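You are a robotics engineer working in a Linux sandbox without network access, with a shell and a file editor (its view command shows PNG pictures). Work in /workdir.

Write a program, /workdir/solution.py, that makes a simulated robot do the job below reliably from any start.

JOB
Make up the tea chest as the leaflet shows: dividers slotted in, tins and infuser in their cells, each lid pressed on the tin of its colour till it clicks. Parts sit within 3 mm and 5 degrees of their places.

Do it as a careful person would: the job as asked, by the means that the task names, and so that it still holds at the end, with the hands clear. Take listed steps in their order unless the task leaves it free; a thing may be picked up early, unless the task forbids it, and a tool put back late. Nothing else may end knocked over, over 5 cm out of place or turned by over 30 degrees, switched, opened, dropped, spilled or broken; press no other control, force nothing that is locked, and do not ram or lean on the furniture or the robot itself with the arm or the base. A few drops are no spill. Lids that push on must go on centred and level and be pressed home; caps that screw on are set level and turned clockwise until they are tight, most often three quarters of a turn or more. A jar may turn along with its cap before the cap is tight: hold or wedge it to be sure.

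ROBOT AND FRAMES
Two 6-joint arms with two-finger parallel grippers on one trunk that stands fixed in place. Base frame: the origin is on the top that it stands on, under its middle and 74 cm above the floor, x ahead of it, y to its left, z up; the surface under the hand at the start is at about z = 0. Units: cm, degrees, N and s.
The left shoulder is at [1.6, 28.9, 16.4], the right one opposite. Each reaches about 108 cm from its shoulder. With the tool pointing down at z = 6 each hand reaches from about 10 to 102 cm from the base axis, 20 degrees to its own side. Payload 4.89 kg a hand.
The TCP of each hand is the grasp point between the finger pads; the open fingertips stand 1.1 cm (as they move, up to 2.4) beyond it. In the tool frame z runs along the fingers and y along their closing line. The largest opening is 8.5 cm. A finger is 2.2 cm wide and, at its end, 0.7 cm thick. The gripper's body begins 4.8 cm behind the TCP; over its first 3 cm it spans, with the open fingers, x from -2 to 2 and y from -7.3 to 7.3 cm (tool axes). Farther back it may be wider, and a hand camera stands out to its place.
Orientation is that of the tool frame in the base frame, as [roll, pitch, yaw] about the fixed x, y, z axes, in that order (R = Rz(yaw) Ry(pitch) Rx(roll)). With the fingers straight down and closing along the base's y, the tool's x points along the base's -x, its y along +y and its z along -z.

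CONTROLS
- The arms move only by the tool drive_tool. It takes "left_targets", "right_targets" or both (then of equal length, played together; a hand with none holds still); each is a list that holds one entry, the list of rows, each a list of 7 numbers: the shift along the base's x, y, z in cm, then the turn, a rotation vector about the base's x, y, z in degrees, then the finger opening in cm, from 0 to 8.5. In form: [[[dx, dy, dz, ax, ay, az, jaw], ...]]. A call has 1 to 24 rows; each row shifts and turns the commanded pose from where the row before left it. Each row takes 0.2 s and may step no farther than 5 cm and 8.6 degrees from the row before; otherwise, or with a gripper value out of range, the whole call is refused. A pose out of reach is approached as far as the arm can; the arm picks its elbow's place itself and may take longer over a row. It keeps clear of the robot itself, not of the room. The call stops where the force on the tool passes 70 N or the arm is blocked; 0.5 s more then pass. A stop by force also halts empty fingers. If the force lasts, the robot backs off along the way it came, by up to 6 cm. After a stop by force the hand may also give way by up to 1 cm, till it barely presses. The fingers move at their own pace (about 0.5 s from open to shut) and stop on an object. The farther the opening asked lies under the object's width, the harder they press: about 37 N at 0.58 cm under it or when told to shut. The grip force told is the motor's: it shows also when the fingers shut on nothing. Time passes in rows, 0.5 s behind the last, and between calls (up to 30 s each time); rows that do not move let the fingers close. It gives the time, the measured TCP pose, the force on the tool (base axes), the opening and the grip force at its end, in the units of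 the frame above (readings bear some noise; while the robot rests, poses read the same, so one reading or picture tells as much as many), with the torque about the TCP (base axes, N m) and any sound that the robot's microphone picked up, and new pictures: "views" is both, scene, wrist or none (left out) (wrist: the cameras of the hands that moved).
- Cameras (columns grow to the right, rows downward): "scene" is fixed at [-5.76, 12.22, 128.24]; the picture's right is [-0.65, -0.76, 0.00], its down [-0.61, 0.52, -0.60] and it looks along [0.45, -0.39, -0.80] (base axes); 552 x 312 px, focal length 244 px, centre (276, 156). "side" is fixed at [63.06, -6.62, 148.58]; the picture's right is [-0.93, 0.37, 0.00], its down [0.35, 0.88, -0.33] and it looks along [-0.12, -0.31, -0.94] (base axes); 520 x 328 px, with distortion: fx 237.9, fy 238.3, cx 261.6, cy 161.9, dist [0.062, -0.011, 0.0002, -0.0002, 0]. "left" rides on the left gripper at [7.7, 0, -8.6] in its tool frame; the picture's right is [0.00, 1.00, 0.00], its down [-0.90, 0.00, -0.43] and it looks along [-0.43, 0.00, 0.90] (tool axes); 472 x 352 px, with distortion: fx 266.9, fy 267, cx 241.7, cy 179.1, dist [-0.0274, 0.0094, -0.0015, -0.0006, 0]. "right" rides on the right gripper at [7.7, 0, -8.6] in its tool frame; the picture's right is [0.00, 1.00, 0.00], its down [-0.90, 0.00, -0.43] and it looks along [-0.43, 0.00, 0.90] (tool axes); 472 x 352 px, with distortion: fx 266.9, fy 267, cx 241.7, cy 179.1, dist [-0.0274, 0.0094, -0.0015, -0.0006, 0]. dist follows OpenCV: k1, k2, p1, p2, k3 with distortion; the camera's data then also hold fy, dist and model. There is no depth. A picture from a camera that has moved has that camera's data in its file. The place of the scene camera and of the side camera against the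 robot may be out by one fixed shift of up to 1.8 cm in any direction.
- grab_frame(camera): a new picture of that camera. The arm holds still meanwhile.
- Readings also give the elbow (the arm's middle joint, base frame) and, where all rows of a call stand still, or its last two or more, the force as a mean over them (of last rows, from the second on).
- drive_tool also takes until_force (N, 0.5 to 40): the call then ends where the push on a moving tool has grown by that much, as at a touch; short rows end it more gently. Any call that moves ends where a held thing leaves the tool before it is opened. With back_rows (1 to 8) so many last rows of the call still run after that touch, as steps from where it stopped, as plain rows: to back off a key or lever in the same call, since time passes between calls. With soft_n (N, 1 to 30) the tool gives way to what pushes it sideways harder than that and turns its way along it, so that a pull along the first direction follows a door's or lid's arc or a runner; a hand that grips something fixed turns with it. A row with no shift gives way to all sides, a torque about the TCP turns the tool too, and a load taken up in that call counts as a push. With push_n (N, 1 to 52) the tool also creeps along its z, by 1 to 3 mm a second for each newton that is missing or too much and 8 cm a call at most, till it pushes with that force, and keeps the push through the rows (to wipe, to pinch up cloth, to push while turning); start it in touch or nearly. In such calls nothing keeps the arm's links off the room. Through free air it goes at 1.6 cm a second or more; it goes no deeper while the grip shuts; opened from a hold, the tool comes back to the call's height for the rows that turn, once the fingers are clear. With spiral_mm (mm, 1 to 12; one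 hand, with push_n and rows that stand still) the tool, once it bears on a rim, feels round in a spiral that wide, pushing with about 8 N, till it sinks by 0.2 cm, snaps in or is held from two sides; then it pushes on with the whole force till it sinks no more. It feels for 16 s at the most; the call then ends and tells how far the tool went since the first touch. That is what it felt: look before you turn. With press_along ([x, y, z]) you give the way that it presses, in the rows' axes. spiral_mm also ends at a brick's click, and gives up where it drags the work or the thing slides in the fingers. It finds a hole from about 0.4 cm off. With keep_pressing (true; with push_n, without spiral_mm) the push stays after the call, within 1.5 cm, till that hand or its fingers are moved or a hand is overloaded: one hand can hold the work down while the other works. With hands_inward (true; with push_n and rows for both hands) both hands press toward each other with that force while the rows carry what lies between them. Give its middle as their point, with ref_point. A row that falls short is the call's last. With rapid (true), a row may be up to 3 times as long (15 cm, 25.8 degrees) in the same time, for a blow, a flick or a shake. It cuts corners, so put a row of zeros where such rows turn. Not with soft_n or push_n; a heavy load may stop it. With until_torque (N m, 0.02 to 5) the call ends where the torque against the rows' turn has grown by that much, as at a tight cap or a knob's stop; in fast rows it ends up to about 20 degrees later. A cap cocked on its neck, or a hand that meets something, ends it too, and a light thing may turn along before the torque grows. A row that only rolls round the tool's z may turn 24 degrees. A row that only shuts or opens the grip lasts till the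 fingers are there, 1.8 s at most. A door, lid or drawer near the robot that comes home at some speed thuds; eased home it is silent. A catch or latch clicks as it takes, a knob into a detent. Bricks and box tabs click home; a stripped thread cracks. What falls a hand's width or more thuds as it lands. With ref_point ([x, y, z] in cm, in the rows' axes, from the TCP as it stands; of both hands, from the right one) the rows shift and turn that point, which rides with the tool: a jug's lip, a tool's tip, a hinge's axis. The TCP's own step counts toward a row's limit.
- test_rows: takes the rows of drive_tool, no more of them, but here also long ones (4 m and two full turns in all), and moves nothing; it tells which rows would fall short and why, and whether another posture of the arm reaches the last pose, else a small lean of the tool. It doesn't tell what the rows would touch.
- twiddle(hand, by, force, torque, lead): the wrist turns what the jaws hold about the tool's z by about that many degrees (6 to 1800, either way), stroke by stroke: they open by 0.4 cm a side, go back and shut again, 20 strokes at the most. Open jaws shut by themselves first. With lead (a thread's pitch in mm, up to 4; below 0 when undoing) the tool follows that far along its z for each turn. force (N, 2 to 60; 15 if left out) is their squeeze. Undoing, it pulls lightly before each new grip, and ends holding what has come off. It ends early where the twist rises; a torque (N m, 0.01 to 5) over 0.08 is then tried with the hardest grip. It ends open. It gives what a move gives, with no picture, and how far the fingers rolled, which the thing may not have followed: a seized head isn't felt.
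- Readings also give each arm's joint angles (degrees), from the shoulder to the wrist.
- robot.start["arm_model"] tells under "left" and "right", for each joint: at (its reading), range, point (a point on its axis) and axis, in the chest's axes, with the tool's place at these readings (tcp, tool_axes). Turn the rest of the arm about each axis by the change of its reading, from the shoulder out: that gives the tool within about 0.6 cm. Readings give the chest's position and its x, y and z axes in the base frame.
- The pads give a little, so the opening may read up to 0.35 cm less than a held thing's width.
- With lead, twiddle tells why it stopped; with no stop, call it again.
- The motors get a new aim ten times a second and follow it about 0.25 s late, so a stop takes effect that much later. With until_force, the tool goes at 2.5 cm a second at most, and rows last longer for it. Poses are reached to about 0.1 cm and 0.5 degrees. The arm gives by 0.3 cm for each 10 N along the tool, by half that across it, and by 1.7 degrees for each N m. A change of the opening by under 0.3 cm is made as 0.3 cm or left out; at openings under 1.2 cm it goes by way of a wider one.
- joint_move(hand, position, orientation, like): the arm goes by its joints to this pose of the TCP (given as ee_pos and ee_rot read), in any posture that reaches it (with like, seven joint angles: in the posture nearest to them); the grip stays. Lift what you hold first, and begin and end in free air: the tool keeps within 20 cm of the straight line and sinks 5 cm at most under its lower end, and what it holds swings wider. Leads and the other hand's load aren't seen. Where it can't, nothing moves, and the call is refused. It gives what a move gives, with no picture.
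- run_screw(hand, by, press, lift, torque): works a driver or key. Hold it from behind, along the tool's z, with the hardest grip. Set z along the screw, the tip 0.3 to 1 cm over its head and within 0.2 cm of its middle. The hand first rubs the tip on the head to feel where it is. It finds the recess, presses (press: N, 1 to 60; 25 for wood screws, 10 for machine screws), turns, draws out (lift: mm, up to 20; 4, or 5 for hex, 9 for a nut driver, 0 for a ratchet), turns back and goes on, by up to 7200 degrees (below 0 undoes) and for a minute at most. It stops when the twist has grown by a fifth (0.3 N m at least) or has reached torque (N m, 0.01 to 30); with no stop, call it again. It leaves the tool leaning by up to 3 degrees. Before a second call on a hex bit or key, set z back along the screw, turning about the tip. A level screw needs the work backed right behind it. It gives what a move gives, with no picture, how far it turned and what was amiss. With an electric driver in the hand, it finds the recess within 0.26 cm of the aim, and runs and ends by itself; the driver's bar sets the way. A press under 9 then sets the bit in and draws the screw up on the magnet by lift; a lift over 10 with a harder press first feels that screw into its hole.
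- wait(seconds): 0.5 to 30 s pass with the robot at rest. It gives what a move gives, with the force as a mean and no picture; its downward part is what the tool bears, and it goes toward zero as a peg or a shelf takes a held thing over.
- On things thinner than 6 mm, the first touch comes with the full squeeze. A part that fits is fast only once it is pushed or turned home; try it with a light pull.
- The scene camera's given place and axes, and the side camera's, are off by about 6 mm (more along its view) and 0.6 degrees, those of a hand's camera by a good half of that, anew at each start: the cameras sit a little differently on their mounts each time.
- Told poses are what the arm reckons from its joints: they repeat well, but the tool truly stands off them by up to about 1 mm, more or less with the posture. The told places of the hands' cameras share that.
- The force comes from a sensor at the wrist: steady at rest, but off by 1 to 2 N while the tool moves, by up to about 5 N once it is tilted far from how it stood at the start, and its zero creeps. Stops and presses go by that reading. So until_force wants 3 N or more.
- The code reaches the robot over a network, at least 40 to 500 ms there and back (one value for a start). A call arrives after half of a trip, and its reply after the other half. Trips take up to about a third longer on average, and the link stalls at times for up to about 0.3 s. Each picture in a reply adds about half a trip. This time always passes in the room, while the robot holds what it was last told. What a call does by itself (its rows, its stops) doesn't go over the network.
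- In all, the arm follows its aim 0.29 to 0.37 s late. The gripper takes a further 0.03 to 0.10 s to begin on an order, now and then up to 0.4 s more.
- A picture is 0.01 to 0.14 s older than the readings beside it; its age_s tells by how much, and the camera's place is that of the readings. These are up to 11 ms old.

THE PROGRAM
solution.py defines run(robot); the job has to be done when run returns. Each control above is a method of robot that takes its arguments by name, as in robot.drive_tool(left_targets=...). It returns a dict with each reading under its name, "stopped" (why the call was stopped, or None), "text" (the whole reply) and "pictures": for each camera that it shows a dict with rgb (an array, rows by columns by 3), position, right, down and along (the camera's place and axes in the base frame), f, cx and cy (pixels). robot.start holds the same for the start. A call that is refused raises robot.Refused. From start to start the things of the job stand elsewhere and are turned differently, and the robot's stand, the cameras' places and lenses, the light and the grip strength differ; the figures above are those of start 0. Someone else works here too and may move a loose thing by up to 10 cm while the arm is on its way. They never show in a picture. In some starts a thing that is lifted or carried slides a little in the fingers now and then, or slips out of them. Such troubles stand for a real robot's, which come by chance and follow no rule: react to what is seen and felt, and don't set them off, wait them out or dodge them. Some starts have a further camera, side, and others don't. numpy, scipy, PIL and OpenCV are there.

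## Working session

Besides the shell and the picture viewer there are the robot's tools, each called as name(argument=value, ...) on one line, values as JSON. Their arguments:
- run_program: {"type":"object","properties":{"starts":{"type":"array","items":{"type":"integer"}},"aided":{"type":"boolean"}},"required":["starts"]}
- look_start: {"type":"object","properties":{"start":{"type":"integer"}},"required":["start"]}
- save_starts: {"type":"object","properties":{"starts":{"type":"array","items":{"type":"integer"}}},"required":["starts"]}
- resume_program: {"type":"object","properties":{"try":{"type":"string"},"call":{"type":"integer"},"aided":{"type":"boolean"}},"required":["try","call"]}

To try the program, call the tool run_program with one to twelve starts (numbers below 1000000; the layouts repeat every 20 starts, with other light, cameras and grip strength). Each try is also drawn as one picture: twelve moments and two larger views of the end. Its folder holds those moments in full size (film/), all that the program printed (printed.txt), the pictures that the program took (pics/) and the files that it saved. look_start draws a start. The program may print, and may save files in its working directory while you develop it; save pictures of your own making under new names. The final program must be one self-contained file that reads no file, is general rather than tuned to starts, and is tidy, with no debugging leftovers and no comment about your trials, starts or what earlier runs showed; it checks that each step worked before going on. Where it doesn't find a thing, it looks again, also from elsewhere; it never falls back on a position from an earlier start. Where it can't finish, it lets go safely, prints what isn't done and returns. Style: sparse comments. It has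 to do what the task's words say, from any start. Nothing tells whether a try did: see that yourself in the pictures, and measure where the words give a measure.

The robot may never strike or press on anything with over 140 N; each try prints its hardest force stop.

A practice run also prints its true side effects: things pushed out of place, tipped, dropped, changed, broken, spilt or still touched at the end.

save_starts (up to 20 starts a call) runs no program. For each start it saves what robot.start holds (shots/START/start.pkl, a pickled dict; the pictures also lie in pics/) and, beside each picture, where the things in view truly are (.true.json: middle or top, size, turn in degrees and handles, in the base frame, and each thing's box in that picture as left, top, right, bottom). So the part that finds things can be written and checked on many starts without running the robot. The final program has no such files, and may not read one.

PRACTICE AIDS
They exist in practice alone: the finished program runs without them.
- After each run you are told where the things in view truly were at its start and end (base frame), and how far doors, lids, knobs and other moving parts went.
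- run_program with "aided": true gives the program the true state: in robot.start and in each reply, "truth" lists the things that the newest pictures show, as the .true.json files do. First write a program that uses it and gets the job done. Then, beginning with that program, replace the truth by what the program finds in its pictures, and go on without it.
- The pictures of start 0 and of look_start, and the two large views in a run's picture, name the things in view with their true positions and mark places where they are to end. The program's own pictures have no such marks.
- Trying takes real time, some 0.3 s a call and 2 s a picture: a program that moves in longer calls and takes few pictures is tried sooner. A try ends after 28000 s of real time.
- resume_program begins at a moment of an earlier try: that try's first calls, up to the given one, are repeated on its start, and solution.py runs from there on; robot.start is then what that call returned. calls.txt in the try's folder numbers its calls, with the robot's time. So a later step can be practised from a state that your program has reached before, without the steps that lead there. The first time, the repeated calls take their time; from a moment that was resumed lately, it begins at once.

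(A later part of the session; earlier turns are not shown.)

```bash
cd /workdir; ls; ls runs | tail -5; wc -l src/*; cat build.sh; cat rb2.py; tail -30 solution.py
```

```text
__pycache__
build.sh
chk.py
collect.py
dev.py
dev0.py
e032.txt
explore1.py
lg.sh
mont.py
mounts.pkl
pics
rb.py
rb2.py
runs
shots
show.py
show_layouts.py
solution.py
src
start0
t1.py
t10.py
t11.py
t12.py
t13.py
t14.py
t15.py
t16.py
t17.py
t18.py
t19.py
t2.py
t20.py
t21.py
t22.py
t23.py
t24.py
t25.py
t26.py
t27.py
t28.py
t29.py
t3.py
t30.py
t4.py
t5.py
t6.py
t7.py
t8.py
t9.py
v
033_start56
033_start57
033_start58
033_start59
034_start50
   73 src/a_motion.py
  205 src/b_shapes.py
  160 src/c_vision.py
  102 src/d_detect.py
  127 src/e_arm.py
  545 src/f_job.py
   99 src/z_debug.py
 1311 total
#!/bin/bash
cd /workdir
if [ "$1" = final ]; then cat src/[a-y]_*.py > solution.py; else cat src/[a-z]_*.py > solution.py; fi
python -m py_compile solution.py && wc -l solution.py
"""rb2.py START 'python statements' : solution.py for a resumed try, with a fresh Job."""
import sys,pickle,glob
st,body=int(sys.argv[1])%20,sys.argv[2]
am=pickle.load(open(f'shots/{st}/start.pkl','rb'))['arm_model']
am={k:{'point':[list(map(float,am[k]['point'][0]))]} for k in ('left','right')}
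src=''.join(open(f).read() for f in sorted(glob.glob('src/[a-z]_*.py')))
src+=f'''
def _run(robot):
    robot.start = dict(robot.start, arm_model={am})
    job = Job(robot)
    left, right = job.arms
'''+''.join('    '+l+'\n' for l in body.split('\n'))
open('solution.py','w').write(src)
def run(robot):
    try:
        _run(Proxy(robot))
    except Exception:
        log(traceback.format_exc()); builtins.print(traceback.format_exc()[-120:])
    for v in VIEWS:
        v['pic']['rgb'] = np.array(v['pic']['rgb'])
    log('CPU', time.process_time())
    pickle.dump(VIEWS, open('views.pkl', 'wb'))
def lay(job, part, x, y, level, yaw):
    holds = part.shape.holds; part.shape.holds = part.shape.slanted_holds[:1]
    spot, part.spot = part.spot, inv(part.home.pose) @ part.pose
    sq, part.shape.squeeze = part.shape.squeeze, 0.8
    job.pick(part); part.shape.holds = holds; part.spot = spot; part.shape.squeeze = sq
    arm = part.carrier
    for dy in (0, 20, -20, 40, -40, 60, -60):
        L = pose(x, y, level, yaw + dy) @ Lying(part.shape).stances[0]
        T = min((L @ t @ inv(part.local) for t in part.turns()), key=lambda T: T[2, 2] + abs(T[2, 1]))
        if arm.reaches(*job.way(arm, raised(T, 5)), T): break
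    job.travel(arm, raised(T, 5)); arm.feel(raised(T, -1), 4); arm.grip(7.5); arm.move(raised(arm.aim, 9))
    part.pass_to(None); part.pose = part.origin

def _run(robot):
    robot.start = dict(robot.start, arm_model={'left': {'point': [[6.0, 42.0, 0.0]]}, 'right': {'point': [[6.0, -42.0, 0.0]]}})
    job = Job(robot)
    left, right = job.arms
    job.parts[0].origin = pose(43,-43,.8)
    for arm in job.arms: arm.move(at_height(arm.aim, 30), pose(36, 50 * arm.side, 33) @ DOWN)
    persist('survey', lambda again: job.survey(), 4)
    for part in job.parts[:2]: persist(part.name, lambda again: job.install(part, again), 3)
```

```bash
cd /workdir; cat src/f_job.py
```

```text
# The job

CELLS = dict(red=(-1, 0.5), blue=(0, 0.5), green=(1, 0.5), yellow=(-1, -0.5), infuser=(0, -0.5), purple=(1, -0.5))
BENCH, TABLE = np.array([[10, -58], [56, 48]]), np.array([[0, -68], [72, 68]])
LOOKOUTS = np.array([(30, 34), (35, 16), (30, -2)])
OUTSKIRTS = np.array([(18, 54), (40, 54), (54, 42), (50, 20), (28, 30), (28, 6)])
LEAFLET, TRIES = 27, 14


class Thing:
    """Its pose is kept relative to its carrier: none, a hand, or the thing that it sits in."""

    def __init__(self, name, shape, colour=None, home=None, spot=None):
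        self.name, self.shape, self.colour, self.home, self.spot = name, shape, colour, home, spot
        self.carrier = self.local = self.origin = self.looks = None
        self.forms = [shape, Flat(shape)] if isinstance(shape, Divider) else [shape]
        self.misses, self.done = 0, False

    @property
    def width(self):
        return 2 * self.shape.half[1]

    @property
    def pose(self):
        return self.carrier.pose @ self.local if self.carrier else self.local

    @pose.setter
    def pose(self, T):
        self.local = inv(self.carrier.pose) @ T if self.carrier else T

    @property
    def place(self):
        return self.home.pose @ self.spot

    @property
    def held(self):
        return isinstance(self.carrier, Arm)

    def pass_to(self, carrier):
        T, self.carrier = self.pose, carrier
        self.pose = T

    def turns(self):
        return [pose(yaw=a) for a in range(0, 360, self.shape.period or 15)]

    def nudges(self):
        """Shifts at which to try it in its place: none, then four round about, others after each miss."""
        r, angles = 0.06 + 0.03 * (self.misses % 4), np.radians(np.array([0, 180, 90, 270]) + 45 * self.misses)
        return [pose()] + [pose(r * math.cos(a), 0.75 * r * math.sin(a)) for a in angles]


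def leaflet_steps(chest):
    """The parts in the leaflet's order; their spots are given with the chest's plate towards -y."""
    def cell(key):
        return pose(*PITCH * np.array(CELLS[key]), FLOOR)

    parts = [Thing('long divider', Divider(18.4, (-PITCH / 2, PITCH / 2)), None, chest, pose(z=FLOOR))]
    for x in (-PITCH / 2, PITCH / 2):
        parts.append(Thing('short divider', Divider(12.4, ()), None, chest, pose(x, 0, FLOOR, 90)))
    for row in (('red', 'blue', 'green'), ('yellow', 'purple')):
        tins = [Thing(colour + ' tin', Tin(), colour, chest, cell(colour)) for colour in row]
        parts += tins + [Thing(tin.colour + ' lid', Lid(), tin.colour, tin, pose(z=Tin.seat)) for tin in tins]
    return parts + [Thing('infuser', Infuser(), 'grey', chest, cell('infuser'))]


class Job:
    def __init__(self, robot):
        self.arms = [Arm(robot, 'left'), Arm(robot, 'right')]
        self.chest = Thing('chest', Chest())
        self.parts = leaflet_steps(self.chest)
        self.things = [self.chest] + self.parts
        self.front = 42.0

    def others(self, *but, near=None):
        out = [(t.shape, t.pose) for t in self.things if t not in but and t.local is not None]
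        return [(s, T) for s, T in out if near is None or norm(T[:2, 3] - near[:2, 3]) < 13 + s.half[0]]

    def load(self, arm):
        return next((part for part in self.parts if part.carrier is arm), None)

    # Getting about

    def way(self, arm, T):
        """Up, across and down to T, clear of all that stands near the way or may have been moved there."""
        part = self.load(arm)
        hang = max(2.5, part.local[2, 3] + 0.5 if part else 0)
        span = max(7, part.shape.half[0] + 3 if part else 0)
        line = np.linspace(arm.aim[:2, 3], T[:2, 3], 20)
        top = LEAFLET if part and line[:, 0].max() > self.front + 6 else 2.0
        for thing in self.things:
            if thing is not part and thing.local is not None:
                if norm(line - thing.pose[:2, 3]).min() < span + thing.shape.half[0] + (0 if thing.carrier else 8):
                    top = max(top, thing.pose[2, 3] + 2 * thing.shape.half[2])
        z = top + hang + 1.2
        return [at_height(arm.aim, max(z, arm.aim[2, 3])), at_height(T, max(z, T[2, 3])), T]

    def park(self, arm):
        T = pose(36, 50 * arm.side, 26) @ DOWN
        if norm(gap(arm.aim, T)[:3]) > 2:
            arm.move(*self.way(arm, T))

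    def make_room(self, arm):
        self.park(self.arms[arm is self.arms[0]])

    def travel(self, arm, T):
        self.make_room(arm)
        up, across, _ = self.way(arm, T)
        arm.move(up, across)
        if across[2, 3] > T[2, 3] + 0.05 and arm.feel(T, 8, 0.5):
            raise Trouble('the hand met something on its way down')

    def strain(self, arm, T, jaw=0, others=()):
        """How ill a tool pose suits: fingers near things, the wrist near its limits, the hand near the leaflet."""
        points = apply(T, hand_points(jaw)) if others else None
        room = min([9] + [(apply(inv(U), points) @ A.T - b).max(1).min() for s, U in others for A, b in s.solids])
        wrist = apply(T, WRIST)
        twisted = abs(arm.coords(T)[3] - arm.heading(wrist))
        ahead = max(x + r - 0.45 * z for (x, _, z), r in ((wrist, 6), (apply(T, (8, 0, -9)), 3))) - self.front - 4
        return (10 * max(0, 0.5 - room) + 100 * max(0, -room) + (twisted / 120) ** 2 + max(0, twisted - 160)
                + 2 * max(0, 22 - norm(wrist[:2] - arm.base)) + 2 * max(0, ahead))

    def look_from(self, arm, poses):
        """A picture from the first of these tool poses that the arm reaches."""
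        self.make_room(arm)
        for T in poses:
            if arm.reaches(*self.way(arm, T)):
                self.travel(arm, T)
                return [arm.snap()]
        return []

    def free_arm(self, point):
        arm = min((a for a in self.arms if not self.load(a)), key=lambda a: norm(point[:2] - a.base))
        arm.jaw = 8.5
        return arm

    # Finding things

    def guesses(self, thing, views, low, high):
        """Shapes and poses that a thing may have, each with a handicap; once handled, it may have fallen."""
        others, handled = [] if thing is self.chest else self.others(thing), thing.origin is not None
        for shape in thing.forms if handled else thing.forms[:1]:
            for rank, level in enumerate(shape.levels):
                search = thing.colour, level, low, high, others if level < RIM else []
                for T in candidates(views, shape, *search):
                    for turn in thing.turns() if isinstance(shape, Flat) else [pose()]:
                        yield shape, T @ turn, 0.04 * rank
                if shape.slanted_holds and handled:
                    for T, stance in itertools.product(candidates(views, Lying(shape), *search), Lying(shape).stances):
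                        yield shape, T @ stance, 0.04 * rank + 0.05

    def recognise(self, thing, views, low, high):
        found, best = None, 0.42
        for shape, T, handicap in self.guesses(thing, views, low, high):
            reaches = (4, 2, 2) if upright(T) else (6, 4, 3, 2, 2)
            T, share, seen = fit(views, shape, T, RESTING, self.others(thing, near=T), reaches)
            tint = tinted(views, shape, T, thing.colour)
            merit = share * tint * seen / (seen + 15) - handicap
            if merit > best and tint > 0.65:
                found, form, best = T, shape, merit
        if found is not None:
            if thing is self.chest and thing.local is not None:
                found = min((found @ turn for turn in thing.turns()), key=lambda T: norm(gap(thing.pose, T)[3:]))
            thing.pose, thing.shape = found, form
        return found is not None

    def overview(self, spots=LOOKOUTS):
        views = []
        for arm in self.arms:
            if not self.load(arm):
                arm.jaw = 8.5
                for x, y in spots:
                    point = (x, y * arm.side - 4, 0)
                    views += self.look_from(arm, [viewpoint(point, 44, 0, lean) for lean in (25, 10)])
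        return views

    def find(self, thing):
        """Look for a thing where it last was, then all over the bench, then farther out."""
        if thing.local is not None:
            thing.pass_to(None)
            point = thing.pose[:3, 3] * [1, 1, 0]
            arm, views = self.free_arm(point), []
            for shift in ((0, 7, 0), (5, -7, 0)):
                poses = [viewpoint(point + shift + (dx, 0, 0), 38, 0, 25) for dx in (0, 6, 12)]
                views += self.look_from(arm, poses)
            if views and self.recognise(thing, views, point[:2] - 14, point[:2] + 14):
                return
        for spots, area in ((LOOKOUTS + (5, 0), BENCH), (OUTSKIRTS, TABLE)):
            if self.recognise(thing, self.overview(spots), *area):
                return
        raise Lost(f'the {thing.name} is not to be seen')

    def find_loose_parts(self, views):
        for part in sorted(self.parts, key=lambda part: -part.shape.half.prod()):
            if not part.carrier and not self.recognise(part, views, *BENCH):
                self.find(part)

    def calibrate(self, arm, views):
        """Find how the arm's camera sits on the hand, from pictures of the chest taken all round."""
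        chest, close = self.chest, []
        centre = apply(chest.pose, (0, 0, 4))
        for yaw, lean in ((-125, 0), (-65, 25), (0, -10), (65, 25), (125, 0)):
            close += self.look_from(arm, [viewpoint(centre, d, arm.heading(centre) + yaw, lean) for d in (26, 31)])
        views = [view for view in views if view.arm is arm] + close
        for reaches in ((12, 8, 5, 3, 2, 2), (2, 2)):
            chest.pose = fit(views, chest.shape, chest.pose, reaches=reaches, calibrate=True)[0]
            for view in views:
                view.mask_fingers()
        agree = [fit([view], chest.shape, chest.pose, (0.02, 0.02, 0, 0, 0, 0), reaches=(2,))[1] for view in close]
        if len(close) < 3 or min(agree) < 0.5:
            arm.mount = MOUNT.copy()
            raise Trouble('the pictures of the chest do not agree')
        return views

    def face_plate(self, views):
        """Turn the chest's frame so that its plate lies towards -y."""
        chest = self.chest
        for side in (-1, 1, None):
            minus, plus = (r or 1 for r in plate_sides(views, chest.shape, chest.pose, self.others(chest)))
            if max(minus, plus) > 1.25 * min(minus, plus) and max(minus, plus) > 1.25:
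                chest.pose = chest.pose @ pose(yaw=0 if minus > plus else 180)
                return
            if side:
                wall = apply(chest.pose, (0, side * chest.shape.half[1], 2.4))
                yaw = unpose(chest.pose)[3] - 90 * side
                for arm in self.arms:
                    poses = [viewpoint(wall, 32, yaw + turn, 0) for turn in (0, 30, -30)]
                    views = views + self.look_from(arm, [T for T in poses if self.strain(arm, T) < 4])
        raise Trouble("the chest's plate is not to be seen")

    def survey(self):
        views = self.overview()
        if not any(self.recognise(self.chest, [v for v in views if v.arm is arm], *BENCH) for arm in self.arms):
            self.find(self.chest)
        all_round = sum((self.calibrate(arm, views) for arm in self.arms), [])
        self.find_loose_parts(views)
        self.front = max(apply(T, [(*s.half[:2] * q, 0) for q in QUADRANTS])[:, 0].max() for s, T in self.others())
        self.face_plate(all_round)
        for part in self.parts:
            part.origin = part.pose

    def measure(self, thing, view):
        """Correct a thing's pose from a close picture; tells whether it was there."""
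        around = [apply(pose(yaw=a), (0.25, 0, 0)) for a in range(0, 360, 60)]
        others = self.others(thing, near=thing.pose)
        T, share, seen = likeliest(view, thing.shape, thing.pose, RESTING, others, None, around)
        if share < 0.5 or seen < 15 or tinted([view], thing.shape, T, thing.colour) < 0.5:
            return False
        thing.pose = T
        return True

    def seeming_shift(self, part, view, T):
        """How far a part shows off the pose T, across and along the line of sight, and how well it fits there."""
        x, _, z = (apply(T, (0, 0, part.shape.face)) - view.camera[:3, 3]) @ view.tool[:3, :3]
        axes, play = view.tool @ pose(pitch=math.degrees(math.atan2(x, z))), (0.5, 0.03 if part.held else 0.5, 0.5)
        if isinstance(part.shape, Divider):
            axes, play = T, (0.5, 0.03, 0) if part.held else (0, 0.5, 0)
        found, share, _ = likeliest(view, part.shape, T, play + (0, 0, 0), self.others(part, near=T), axes)
        return np.r_[gap(T, found)[:3] @ axes[:3, :3], share]

    def slid(self, part, view):
        across, _, along, share = self.seeming_shift(part, view, part.pose) - part.looks
        return abs(across) > 0.06 or abs(along) > 0.28 or share < -0.25

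    # Handling

    def grasp(self, part):
        """An arm and a tool pose, relative to the part, that suit both where it is and where it goes."""
        holds, goal = (part.shape.holds, part.place) if upright(part.pose) else (part.shape.slanted_holds, part.origin)
        if isinstance(part.shape, Flat):
            goal = part.pose
        here, there, plans = self.others(part, near=part.pose), self.others(part, near=goal), []
        for arm in self.arms:
            far = 0.3 * max(0, norm(part.pose[:2, 3] - arm.base) - 40)
            for x, z, lean in holds:
                hold = pose(x, 0, z, 0, lean) @ DOWN @ pose(z=-tip_reach(part.width))
                put = min(self.strain(arm, goal @ turn @ hold, part.width + 0.4, there) for turn in part.turns())
                for turn in part.turns():
                    T = part.pose @ turn @ hold
                    if T[2, 2] < -0.5 and abs(T[2, 1]) < 0.2:
                        take = self.strain(arm, T, part.width + 1.4, here)
                        plans.append((take + put + far + abs(lean) / 10, arm, turn @ hold))
        for _, arm, hold in sorted(plans, key=lambda plan: plan[0])[:60]:
            T = part.pose @ hold
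            self.make_room(arm)
            inward = moved(T, np.r_[0.6 * unit(arm.base - T[:2, 3]), 0])
            if arm.reaches(*self.way(arm, raised(T, 5.5)), T, inward):
                return arm, hold
        raise Trouble('it is out of reach')

    def pick(self, part):
        for _ in range(4):
            arm, hold = self.grasp(part)
            arm.jaw = part.width + 2.5
            self.travel(arm, raised(part.pose @ hold, 5.5))
            before = part.pose
            if not self.measure(part, arm.snap()):
                self.find(part)
            elif norm(gap(before, part.pose)[:3]) < 0.6:
                break
        else:
            raise Trouble('it is not where it seems to be')
        arm.jaw = part.width + 1.4
        arm.move(raised(part.pose @ hold, 5))
        if arm.feel(part.pose @ hold, 6, 0.5):
            raise Trouble('the fingers met something')
        arm.grip(part.width - (part.shape.squeeze if upright(part.pose) else Shape.squeeze))
        if not arm.holds(part.width):
            raise Trouble('the grip is amiss')
        if upright(part.pose):
            part.origin = part.pose
        part.pass_to(arm)
        # The pads centre the part and lay it flat against themselves.
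        turn = pose(yaw=unpose(hold @ DOWN)[3])
        x, _, z, _, pitch, _ = unpose(DOWN @ part.local @ turn)
        part.local = DOWN @ pose(x, 0, z, 0, pitch) @ inv(turn)
        view = arm.snap()
        part.pose = fit([view], part.shape, part.pose, (0, 0.08, 0, 0, 0, 0), (), NARROW, view.tool)[0]
        part.looks = self.seeming_shift(part, view, part.pose)
        if arm.feel(raised(arm.aim, 1.6), 14, 0.4) or not arm.holds(part.width):
            raise Trouble('it did not come up with the hand')

    def release(self, part, onto):
        arm = part.carrier
        part.pass_to(onto)
        if isinstance(part.shape, Lid):
            # Jaws that open on a seated lid can jolt it into latching before it is pressed home.
            arm.move(raised(arm.aim, 0.15))
        arm.grip(part.width + 0.4)
        arm.move(raised(arm.aim, 6))

    def set_down(self, part):
        """Put a held part back where it last stood."""
        arm, spot = part.carrier, part.origin @ self.way_in(part, part.origin)[0]
        T = spot @ inv(part.local)
        self.travel(arm, raised(T, 4.5))
        arm.feel(raised(T, -0.6), 5)
        self.release(part, None)
        part.pose = spot

    def way_in(self, part, place):
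        """The turn in which the held part is to go to this place, and the tool's pose for a look before that."""
        arm, shape = part.carrier, part.shape
        self.make_room(arm)
        there = self.others(part, near=place)
        plans = [(place @ turn @ inv(part.local), turn) for turn in part.turns()]
        for T, turn in sorted(plans, key=lambda plan: self.strain(arm, plan[0], part.width + 0.4, there)):
            aside = moved(T, np.r_[-shape.aside * unit(T[:2, 0]), shape.hover])
            if arm.reaches(*self.way(arm, aside), raised(T, shape.hover), T):
                return turn, aside
        raise Trouble('its place is out of reach')

    def meeting(self, part, taker):
        """Tool poses for the hand that holds a flat divider by its edges and for the hand that is to take it."""
        giver, divider, plans = part.carrier, part.forms[0], []
        x, z, lean = divider.holds[0]
        holds = [turn @ pose(x, 0, z, 0, lean) @ DOWN @ pose(z=-tip_reach(0.5)) for turn in part.turns()]
        giving = inv(part.local @ Flat.standing)
        taking = max(holds, key=lambda hold: abs(apply(hold, (0, 0, -6))[0] - giving[0, 3]))
        for yaw, x in itertools.product(range(0, 360, 20), (36, 42)):
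            T = pose(x, 0, LEAFLET + 2, yaw, 0, -35)
            plans.append((T @ giving, T @ taking))
        plans.sort(key=lambda plan: self.strain(giver, plan[0]) + self.strain(taker, plan[1]))
        for give, take in plans:
            if give[1, 2] * giver.side < -0.45 and giver.reaches(give) and taker.reaches(take @ pose(z=-7), take):
                return give, take
        raise Trouble('the hands cannot meet')

    def hand_over(self, part):
        giver, taker = sorted(self.arms, key=lambda arm: arm is not part.carrier)
        giver.move(at_height(giver.aim, LEAFLET + 4))
        give, take = self.meeting(part, taker)
        giver.move(give)
        taker.jaw = 3
        taker.move(take @ pose(z=-7))
        if not taker.feel(take, 8, 0.5):
            taker.grip(0)
        if not taker.holds(0.5):
            taker.grip(3)
            taker.move(taker.aim @ pose(z=-7))
            raise Trouble('the other hand did not get hold of it')
        part.pass_to(taker)
        part.shape, part.local = part.forms[0], part.local @ Flat.standing
        giver.grip(5.5)
        giver.move(giver.aim @ pose(z=-7))
        self.level(part)

    def level(self, divider):
        """A held divider's tilt doesn't show from above: press it flat on the chest's wall, then find its end."""
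        arm, turn = divider.carrier, self.hover(divider, 3)[0]
        walls = [divider.place @ turn @ pose(0, side * WALL, RIM - FLOOR) for side in (-1, 1)]
        wall = max(walls, key=lambda T: norm((T - self.chest.pose)[:2, 3]) + 0.05 * norm(T[:2, 3] - arm.base))
        T = wall @ inv(divider.local)
        self.travel(arm, raised(T, 2.5))
        if not arm.feel(raised(T, -2), 20) or not arm.holds(divider.width):
            raise Trouble("it does not bear on the chest's wall")
        x, y, _, yaw, _, _ = unpose(divider.pose)
        divider.pose = pose(x, y, wall[2, 3], yaw)
        arm.move(raised(arm.aim, 1))
        view = arm.snap()
        along = np.outer(np.linspace(-0.6, 0.6, 9), divider.pose[:3, 0])
        divider.pose = likeliest(view, divider.shape, divider.pose, (0.7, 0.05, 0, 0, 0, 0), (), divider.pose, along)[0]
        divider.looks = self.seeming_shift(divider, view, divider.pose)

    def hover(self, part, higher=0):
        """Carry the part over its place and measure that; returns the turn in which it is to go in, and the picture."""
        for _ in range(3):
            turn, aside = self.way_in(part, part.place)
            self.travel(part.carrier, raised(aside, higher))
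            view = part.carrier.snap()
            if self.measure(part.home, view):
                return turn, view
            self.find(self.chest)
        raise Trouble(f'the {part.home.name} is not where it seems to be')

    def insert(self, part, T):
        """Lower the held part till the tool is at T; tells whether it got there."""
        arm, shape = part.carrier, part.shape

        def to_go():
            return arm.pose[2, 3] - T[2, 3]

        arm.move(raised(T, shape.hover))
        if arm.feel(raised(T, shape.depth + 1.2), 5, 0.5):
            return False
        ends = apply(part.local, [(s * shape.half[0], 0, 0) for s in (-1, 1)])
        for nudge in part.nudges():
            arm.settle(raised(T @ part.local @ nudge @ inv(part.local), shape.depth + 0.35), ends, shape.tolerance)
            if not arm.feel(raised(arm.aim, -0.9), 4, 0.12) or to_go() < shape.depth - 0.4:
                break
        else:
            return False
        arm.feel(raised(arm.aim, -to_go() - 0.5), shape.push, shape.pace)
        return to_go() < 0.22 + 0.1 * shape.depth and arm.holds(part.width)

    def press(self, arm, lid):
        """Press a seated lid in its middle with the fingertips; tells whether it clicked."""
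        arm.grip(1.2)
        lowest = apply(arm.aim, (np.clip(-8 * arm.aim[2, 0], -1, 1), 0, tip_reach(arm.jaw)))
        T = moved(arm.aim, apply(lid.pose, (0, 0, 2 * lid.shape.half[2])) - lowest)
        arm.move(raised(T, 1))
        for force in (26, 38):
            arm.feel(raised(arm.aim, T[2, 3] - arm.aim[2, 3] - 1.7), force, 0.12)
            if arm.clicked:
                break
        arm.move(raised(arm.aim, 6))
        return arm.clicked

    def put(self, part):
        arm = part.carrier
        turn, view = self.hover(part)
        if self.slid(part, view):
            raise Trouble('it slid in the fingers')
        arm.clicked = False
        if not self.insert(part, part.place @ turn @ inv(part.local)):
            part.misses += 1
            raise Trouble('it did not go in')
        self.release(part, part.home)
        part.pose = part.place @ turn
        arm.jaw = min(8.5, part.width + 3)
        x, y, _, share = self.seeming_shift(part, arm.snap(), part.pose)
        if math.hypot(x, y) > part.shape.slack or share < 0.5:
            raise Trouble('it does not show in its place')
        if isinstance(part.shape, Lid) and not self.press(arm, part):
            raise Trouble('it did not click')
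        part.done = True

    def clear_hands(self, part):
        """Raise the hands; an empty one opens first. A part that has slipped out is taken to lie below."""
        for arm in self.arms:
            if part.carrier is arm:
                arm.grip(arm.jaw)
                if not arm.holds(part.width):
                    over_place = norm((part.pose - part.place)[:2, 3]) < 1
                    part.pass_to(part.home if over_place else None)
                    part.pose = at_height(part.pose, (part.place if over_place else part.origin)[2, 3])
            if arm.aim[2, 3] < 16:
                if part.carrier is not arm:
                    arm.grip(max(arm.jaw, arm.width + 0.6))
                arm.move(raised(arm.aim, 6))

    def recover(self, part):
        self.clear_hands(part)
        if part.misses % 4 == 3:
            self.find(self.chest)
        if part.held and isinstance(part.shape, Divider):
            self.level(part)
        elif part.held:
            self.set_down(part)
        else:
            self.find_loose_parts(self.overview())
            if not part.carrier:
                self.find(part)

    def install(self, part, again):
        if again:
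            self.recover(part)
        if not part.held:
            self.pick(part)
        if isinstance(part.shape, Flat):
            self.hand_over(part)
        if not upright(part.pose):
            raise Trouble('it has fallen over and must be stood up first')
        self.put(part)

    def assemble(self):
        for arm in self.arms:
            arm.move(at_height(arm.aim, max(35, arm.aim[2, 3])), pose(36, 50 * arm.side, 33) @ DOWN)
        persist('survey', lambda again: self.survey(), 4)
        for part in self.parts:
            persist(part.name, lambda again: self.install(part, again), TRIES)

    def leave(self):
        """Put down what is still held and take the hands away."""
        for part in self.parts:
            if not part.done:
                self.clear_hands(part)
            if part.held:
                self.set_down(part)
        for arm in self.arms:
            self.park(arm)


def persist(name, step, tries, searches=3):
    for attempt in range(tries):
        try:
            return step(attempt > 0)
        except Trouble as why:
            print(f'{name}: {why}')
            searches -= isinstance(why, Lost)
            if not searches:
                break
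    raise Trouble(f'{name}: given up')


def run(robot):
    job = Job(robot)
    for stage in (job.assemble, job.leave):
        try:
            stage()
        except (Trouble, robot.Refused) as why:
            print(why)
    undone = [part.name for part in job.parts if not part.done]
    print('Not in place: ' + ', '.join(undone) if undone else 'The tea chest is made up.')
```

resume_program(try="033_start54", call=143, aided=true)

```text
start 54: the program ran to its end; ended at 710 s after 124 calls; force stops 0; side effects: none; picture: runs/035_start54/film.png
truly, at the start (base frame, cm): wooden tea chest middle [33.6, -8.4, 2.4], turned -172.0 degrees; long divider middle [43.2, -43.6, 2.8], turned -110.0 degrees; short divider middle [32.8, -39.8, 2.8], turned -110.0 degrees; short divider middle [38.0, -41.7, 2.8], turned -110.0 degrees; red tea tin middle [25.5, 14.0, 5.8], turned -94.0 degrees; blue tea tin middle [35.2, 23.3, 5.8], turned -94.0 degrees; green tea tin middle [43.4, 12.7, 5.8], turned -94.0 degrees; yellow tea tin middle [34.5, 13.3, 5.8], turned -94.0 degrees; purple tea tin middle [26.2, 24.0, 5.8], turned -94.0 degrees; tea infuser middle [44.2, 22.7, 5.5], turned -94.0 degrees; red tin lid middle [25.4, -45.1, 2.8], turned -110.0 degrees; blue tin lid middle [23.6, -32.4, 2.8], turned -110.0 degrees; green tin lid middle [30.5, -31.0, 2.8], turned -110.0 degrees; yellow tin lid middle [21.0, -39.6, 2.8], turned -110.0 degrees; purple tin lid middle [27.9, -38.1, 2.8], turned -110.0 degrees; tea chest leaflet middle [65.7, -6.5, 13.3], turned -78.0 degrees
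truly, at the end (base frame, cm): wooden tea chest middle [33.6, -8.4, 2.4], turned -172.0 degrees; long divider middle [33.6, -8.4, 2.8], turned -172.0 degrees; short divider middle [36.6, -7.9, 2.8], turned 98.0 degrees; short divider middle [38.0, -41.7, 2.8], turned -110.0 degrees; red tea tin middle [25.5, 14.0, 5.8], turned -94.0 degrees; blue tea tin middle [35.2, 23.3, 5.8], turned -94.0 degrees; green tea tin middle [43.4, 12.7, 5.8], turned -94.0 degrees; yellow tea tin middle [34.5, 13.3, 5.8], turned -94.0 degrees; purple tea tin middle [26.2, 24.0, 5.8], turned -94.0 degrees; tea infuser middle [44.2, 22.7, 5.5], turned -94.0 degrees; red tin lid middle [25.4, -45.1, 2.8], turned -110.0 degrees; blue tin lid middle [23.6, -32.4, 2.8], turned -110.0 degrees; green tin lid middle [30.5, -31.0, 2.8], turned -110.0 degrees; yellow tin lid middle [21.0, -39.6, 2.8], turned -110.0 degrees; purple tin lid middle [28.0, -38.1, 2.8], turned -110.0 degrees; tea chest leaflet middle [65.7, -6.5, 13.3], turned -78.0 degrees
```

```bash
cd /workdir; cat src/a_motion.py src/e_arm.py src/z_debug.py
```

```text
import itertools
import math

import cv2
import numpy as np
from scipy import fft
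from scipy.spatial.transform import Rotation

DOWN = np.diag([-1.0, 1.0, -1.0, 1.0])
WRIST = (0, 0, -24)


def pose(x=0.0, y=0.0, z=0.0, yaw=0.0, pitch=0.0, roll=0.0):
    T = np.eye(4)
    T[:3, :3] = Rotation.from_euler('xyz', [roll, pitch, yaw], degrees=True).as_matrix()
    T[:3, 3] = x, y, z
    return T


def unpose(T):
    roll, pitch, yaw = Rotation.from_matrix(T[:3, :3]).as_euler('xyz', degrees=True)
    return np.array([*T[:3, 3], yaw, pitch, roll])


def inv(T):
    return np.linalg.inv(T)


def apply(T, points):
    return np.asarray(points, float) @ T[:3, :3].T + T[:3, 3]


def twist(v):
    T = np.eye(4)
    T[:3, :3] = Rotation.from_rotvec(v[3:], degrees=True).as_matrix()
    T[:3, 3] = v[:3]
    return T


def gap(A, B):
    """Shift and turn, in the base axes, that take pose A to pose B."""
    turn = Rotation.from_matrix(B[:3, :3] @ A[:3, :3].T).as_rotvec(degrees=True)
    return np.r_[B[:3, 3] - A[:3, 3], turn]


def moved(T, step):
    out = twist(np.r_[0, 0, 0, step[3:]]) @ T if len(step) == 6 else T.copy()
    out[:3, 3] = T[:3, 3] + step[:3]
    return out


def raised(T, dz):
    return moved(T, (0, 0, dz))


def at_height(T, z):
    return raised(T, z - T[2, 3])


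def upright(T):
    return T[2, 2] > 0.7


def wrap(angle, period=360.0):
    return (angle + period / 2) % period - period / 2


def norm(v):
    return np.linalg.norm(v, axis=-1)


def unit(v):
    return v / np.maximum(norm(v), 1e-9)[..., None]


# Arms

class Trouble(Exception):
    pass


class Lost(Trouble):
    pass


def hand_points(jaw):
    """Points all over the fingers, the gripper's body and its camera, in the tool frame."""
    boxes = [((-4, 4), (-4.5, 4.5), (-17, -7)), ((-2, 2), (-4, 4), (-7, -4.8)), ((5.5, 10), (-2.5, 2.5), (-11, -7.5))]
    hulls = finger_hulls(jaw) + [np.array(list(itertools.product(*box)), float) for box in boxes]
    s = np.linspace(0, 1, 6)[:, None]
    return np.vstack([a + s * (b - a) for hull in hulls for a, b in itertools.combinations(hull, 2)])


def viewpoint(point, distance, yaw=0.0, lean=25.0):
    """The tool pose whose camera looks at the point; leaning by 25 degrees, it looks straight down."""
    T = pose(0, 0, 0, yaw, lean) @ DOWN
    return moved(T, np.array(point) - apply(T @ MOUNT, (0, 0, distance)))


class Arm:
    def __init__(self, robot, name):
        self.robot, self.name = robot, name
        self.side = 1 if name == 'left' else -1
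        self.base = np.array(robot.start['arm_model'][name]['point'][0][:2])
        self.mount = MOUNT.copy()
        self.read(robot.start)
        self.aim, self.jaw, self.clicked = self.pose.copy(), 8.5, False

    def read(self, reply):
        roll, pitch, yaw = reply[self.name + '_ee_rot']
        self.pose = pose(*reply[self.name + '_ee_pos'], yaw, pitch, roll)
        self.width = reply[self.name + '_gripper_width']
        self.reply = reply

    def heading(self, point):
        """The tool's yaw at which the wrist stands in the middle of its range."""
        d = point[:2] - self.base
        return math.degrees(math.atan2(d[1], d[0]) + self.side * math.asin(min(1, 13.4 / norm(d))))

    def coords(self, T):
        c = unpose(T @ DOWN)
        middle = self.heading(apply(T, WRIST))
        c[3] = middle + wrap(c[3] - middle)
        return c

    def rows(self, *way, step=3.0, turn=6.5, eased=False):
        out = []
        for a, b in itertools.pairwise(map(self.coords, way)):
            n = math.ceil(max(norm((b - a)[:3]) / step, np.abs((b - a)[3:]).sum() / turn) - 1e-6)
            if n > 0:
                shares = np.cumsum([0, 0.3, 0.7] + [1] * (n - 1) + [0.7, 0.3] if eased else [0] + [1] * n)
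                poses = [pose(*(a + (b - a) * s)) for s in shares / shares[-1]]
                out += [[*gap(p, q).tolist(), self.jaw] for p, q in itertools.pairwise(poses)]
        return out

    def rest(self, n):
        return [[0.0] * 6 + [self.jaw]] * n

    def drive(self, rows, **options):
        """Returns why the rows were cut short, or None."""
        for i in range(0, len(rows), 24):
            self.read(self.robot.drive_tool(**{self.name + '_targets': [rows[i:i + 24]]}, **options))
            self.clicked |= any(word in str(self.reply.get('heard')) for word in ('snap', 'click'))
            for row in rows[i:i + 24]:
                self.aim = moved(self.aim, row[:6])
            error = gap(self.aim, self.pose)
            short = norm(error[:3]) > (2 if 'until_force' in options else 0.8) or norm(error[3:]) > 3
            if self.reply['stopped'] or short:
                self.aim = self.pose.copy()
                return self.reply['stopped'] or 'the arm fell short'
        return None

    def move(self, *way):
        why = self.drive(self.rows(self.aim, *way, eased=True) + self.rest(1))
        if why:
            raise Trouble(why)
        self.aim = moved(self.aim, gap(self.aim, self.pose) * [0.7, 0.7, 0.7, 0.3, 0.3, 0.3])

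    def feel(self, T, force, step=0.25):
        """Go slowly towards T; tells whether something stopped the hand."""
        return bool(self.drive(self.rows(self.aim, T, step=step), until_force=force))

    def reaches(self, *way):
        rows = self.rows(self.aim, *way, step=100, turn=60)
        try:
            return not rows or 'fall short' not in self.robot.test_rows(**{self.name + '_targets': [rows]})['text']
        except self.robot.Refused:
            return False

    def grip(self, opening):
        self.jaw = float(np.clip(opening, 0, 8.5))
        self.drive(self.rest(3))

    def holds(self, width):
        return self.reply[self.name + '_grasp_force'] > 8 and abs(self.width - width + 0.05) < 0.25 + 0.03 * width

    def snap(self):
        self.drive(self.rest(2), views='wrist')
        pictures = self.reply['pictures']
        if self.name not in pictures:
            pictures = self.robot.grab_frame(camera=self.name)['pictures']
        return View(self, pictures[self.name], self.pose, self.width)

    def settle(self, T, points, tolerance):
        """Come down to T until these points, given in the tool frame, stand over their places.

        The joints stick on small steps, so each try backs off and comes in anew from the same side.
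        """
        goal, aim = apply(T, points), T
        for i in range(9):
            above = raised(aim, 0.6)
            back = moved(above, (0, 0.28 * self.side, 0.3, 0, 0, 1.2))
            rows = self.rows(self.aim, back, above, step=1.5) + self.rows(above, aim, step=0.2)
            why = self.drive(rows + self.rest(1))
            if why:
                raise Trouble(why)
            miss = goal - apply(self.pose, points)
            if norm(miss[:, :2]).max() < tolerance * (1 + 0.15 * i):
                break
            aim = moved(aim, 0.75 * np.r_[miss.mean(0), 0, 0, gap(self.pose, T)[5]])


# ---- development only ----
import pickle, traceback, builtins, time
import warnings; warnings.simplefilter('ignore')
np.set_printoptions(suppress=True, precision=3, linewidth=200)
LOG = open('log.txt', 'w')
VIEWS, TRUTH = [], {}
def log(*a):
    LOG.write(' '.join(map(str, a)) + '\n'); LOG.flush()
def print(*a):
    log('PRINT', *a); builtins.print(*a)
def tpose(t): return pose(t['centre'][0], t['centre'][1], t['foot_top_z'][0], t['yaw'])
CALLS = [0]
class Proxy:
    def __init__(s, r): s.r = r; s.start = r.start; s.Refused = r.Refused
    def __getattr__(s, k):
        f = getattr(s.r, k)
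        def g(**kw):
            CALLS[0] += 1
            d = f(**kw)
            n = 'left' if 'left_targets' in kw else 'right'
            if k == 'test_rows': log('  #%d test' % CALLS[0], n, d['text'][:100].replace('\n', ' '))
            elif k == 'drive_tool':
                rows = np.array(kw[n + '_targets'][0]); r, p, y = d[n + '_ee_rot']
                extra = [l for l in d['text'].split('\n') if any(w in l.lower() for w in ('sound', 'click', 'heard', 'thud', 'spiral', 'push', 'press'))]
                log('  #%d t%.0f' % (CALLS[0], d['clock']), n[0], len(rows), rows[:, :3].sum(0).round(2), {a: b for a, b in kw.items() if 'targets' not in a} or '', '->',
                    unpose(pose(*d[n + '_ee_pos'], y, p, r) @ DOWN).round(2), 'w', d[n + '_gripper_width'], 'g', d[n + '_grasp_force'], 'F', d[n + '_wrist_force'], 'M', d[n + '_moment'], (d['stopped'] or '').replace('the force on the tool changed by as much as was asked; the commanded pose now lies where the tool got', 'FELT')[:200], 'HEARD %s' % d['heard'] if 'heard' in d else '')
            for t in d.get('truth') or []:
                key = t['name']
                if key == 'short divider':
                    key = next((q for q in TRUTH if q.startswith(key) and norm(np.array(TRUTH[q]['centre']) - t['centre']) < 2), key + str(len(TRUTH)))
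                if t['tilt'] > 3 and TRUTH.get(key) != t: log('    TILTED', t)
                TRUTH[key] = t
            return d
        return g
_snap = Arm.snap
def snap(s):
    v = _snap(s); v.n = len(VIEWS)
    pic = dict(s.reply['pictures'][s.name]); v.pic = pic
    VIEWS.append(dict(arm=s.name, tool=v.tool, jaw=v.jaw, pic=pic, truth=s.reply.get('truth'), mount=s.mount.copy(), fits=[], call=CALLS[0],
                      world=[(t.name, None if t.local is None else t.pose.copy(), getattr(t.carrier, 'name', None)) for t in JOB[0].things]))
    held = JOB[0].load(s)
    tr = [t for t in (s.reply.get('truth') or []) if held and norm(np.array(t['centre']) - apply(held.pose, (0, 0, held.shape.half[2]))) < 1.5]
    log('  view', v.n, *[('truth-belief', (np.array(t['centre']) - apply(held.pose, (0, 0, held.shape.half[2]))).round(2), 'tilt', t['tilt'], t['foot_top_z']) for t in tr])
    return v
Arm.snap = snap
_fit = fit
def fit(views, shape, T, *a, **k):
    out = _fit(views, shape, T, *a, **k)
    g = gap(T, out[0])
    if k.get('axes') is not None: g = np.r_[k['axes'][:3, :3].T @ g[:3], k['axes'][:3, :3].T @ g[3:]]
    log('    fit', type(shape).__name__, [v.n for v in views], 'held' if k.get('axes') is not None else '', unpose(out[0]).round(2), 'd', g.round(2), 'share %.2f seen %.0f' % out[1:])
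    for v in views: VIEWS[v.n]['fits'].append((type(shape).__name__, float(shape.half[0]), T, out[0], out[1], out[2]))
    return out
def _wrap(cls, name):
    f = getattr(cls, name)
    def g(s, *a, **k):
        log(name.upper(), *[getattr(x, 'name', '') for x in a])
        return f(s, *a, **k)
    setattr(cls, name, g)
for _n in ('pick', 'put', 'calibrate', 'find', 'press', 'check', 'recognise', 'face_plate', 'level', 'recover', 'set_down', 'leave', 'hand_over'):
    if hasattr(Job, _n): _wrap(Job, _n)
_settle = Arm.settle
def settle(s, T, points, *a, **k):
    c = CALLS[0]; r = _settle(s, T, points, *a, **k)
    log('    settled in', CALLS[0] - c, 'miss', (apply(T, points) - apply(s.pose, points)).round(3).tolist(), gap(s.pose, T)[3:].round(2))
    return r
Arm.settle = settle
_shift = Job.seeming_shift
def shift(s, p, v, T):
    r = _shift(s, p, v, T); log('    APPARENT', p.name, 'held' if p.held else 'CHECK', np.round(r, 2)); return r
Job.seeming_shift = shift
JOB = []
_init = Job.__init__
def init(s, r): JOB.append(s); _init(s, r)
Job.__init__ = init
_run = run
def run(robot):
    try:
        _run(Proxy(robot))
    except Exception:
        log(traceback.format_exc()); builtins.print(traceback.format_exc()[-120:])
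    for v in VIEWS:
        v['pic']['rgb'] = np.array(v['pic']['rgb'])
    log('CPU', time.process_time())
    pickle.dump(VIEWS, open('views.pkl', 'wb'))
def lay(job, part, x, y, level, yaw):
    holds = part.shape.holds; part.shape.holds = part.shape.slanted_holds[:1]
    spot, part.spot = part.spot, inv(part.home.pose) @ part.pose
    sq, part.shape.squeeze = part.shape.squeeze, 0.8
    job.pick(part); part.shape.holds = holds; part.spot = spot; part.shape.squeeze = sq
    arm = part.carrier
    for dy in (0, 20, -20, 40, -40, 60, -60):
        L = pose(x, y, level, yaw + dy) @ Lying(part.shape).stances[0]
        T = min((L @ t @ inv(part.local) for t in part.turns()), key=lambda T: T[2, 2] + abs(T[2, 1]))
        if arm.reaches(*job.way(arm, raised(T, 5)), T): break
    job.travel(arm, raised(T, 5)); arm.feel(raised(T, -1), 4); arm.grip(7.5); arm.move(raised(arm.aim, 9))
    part.pass_to(None); part.pose = part.origin
```

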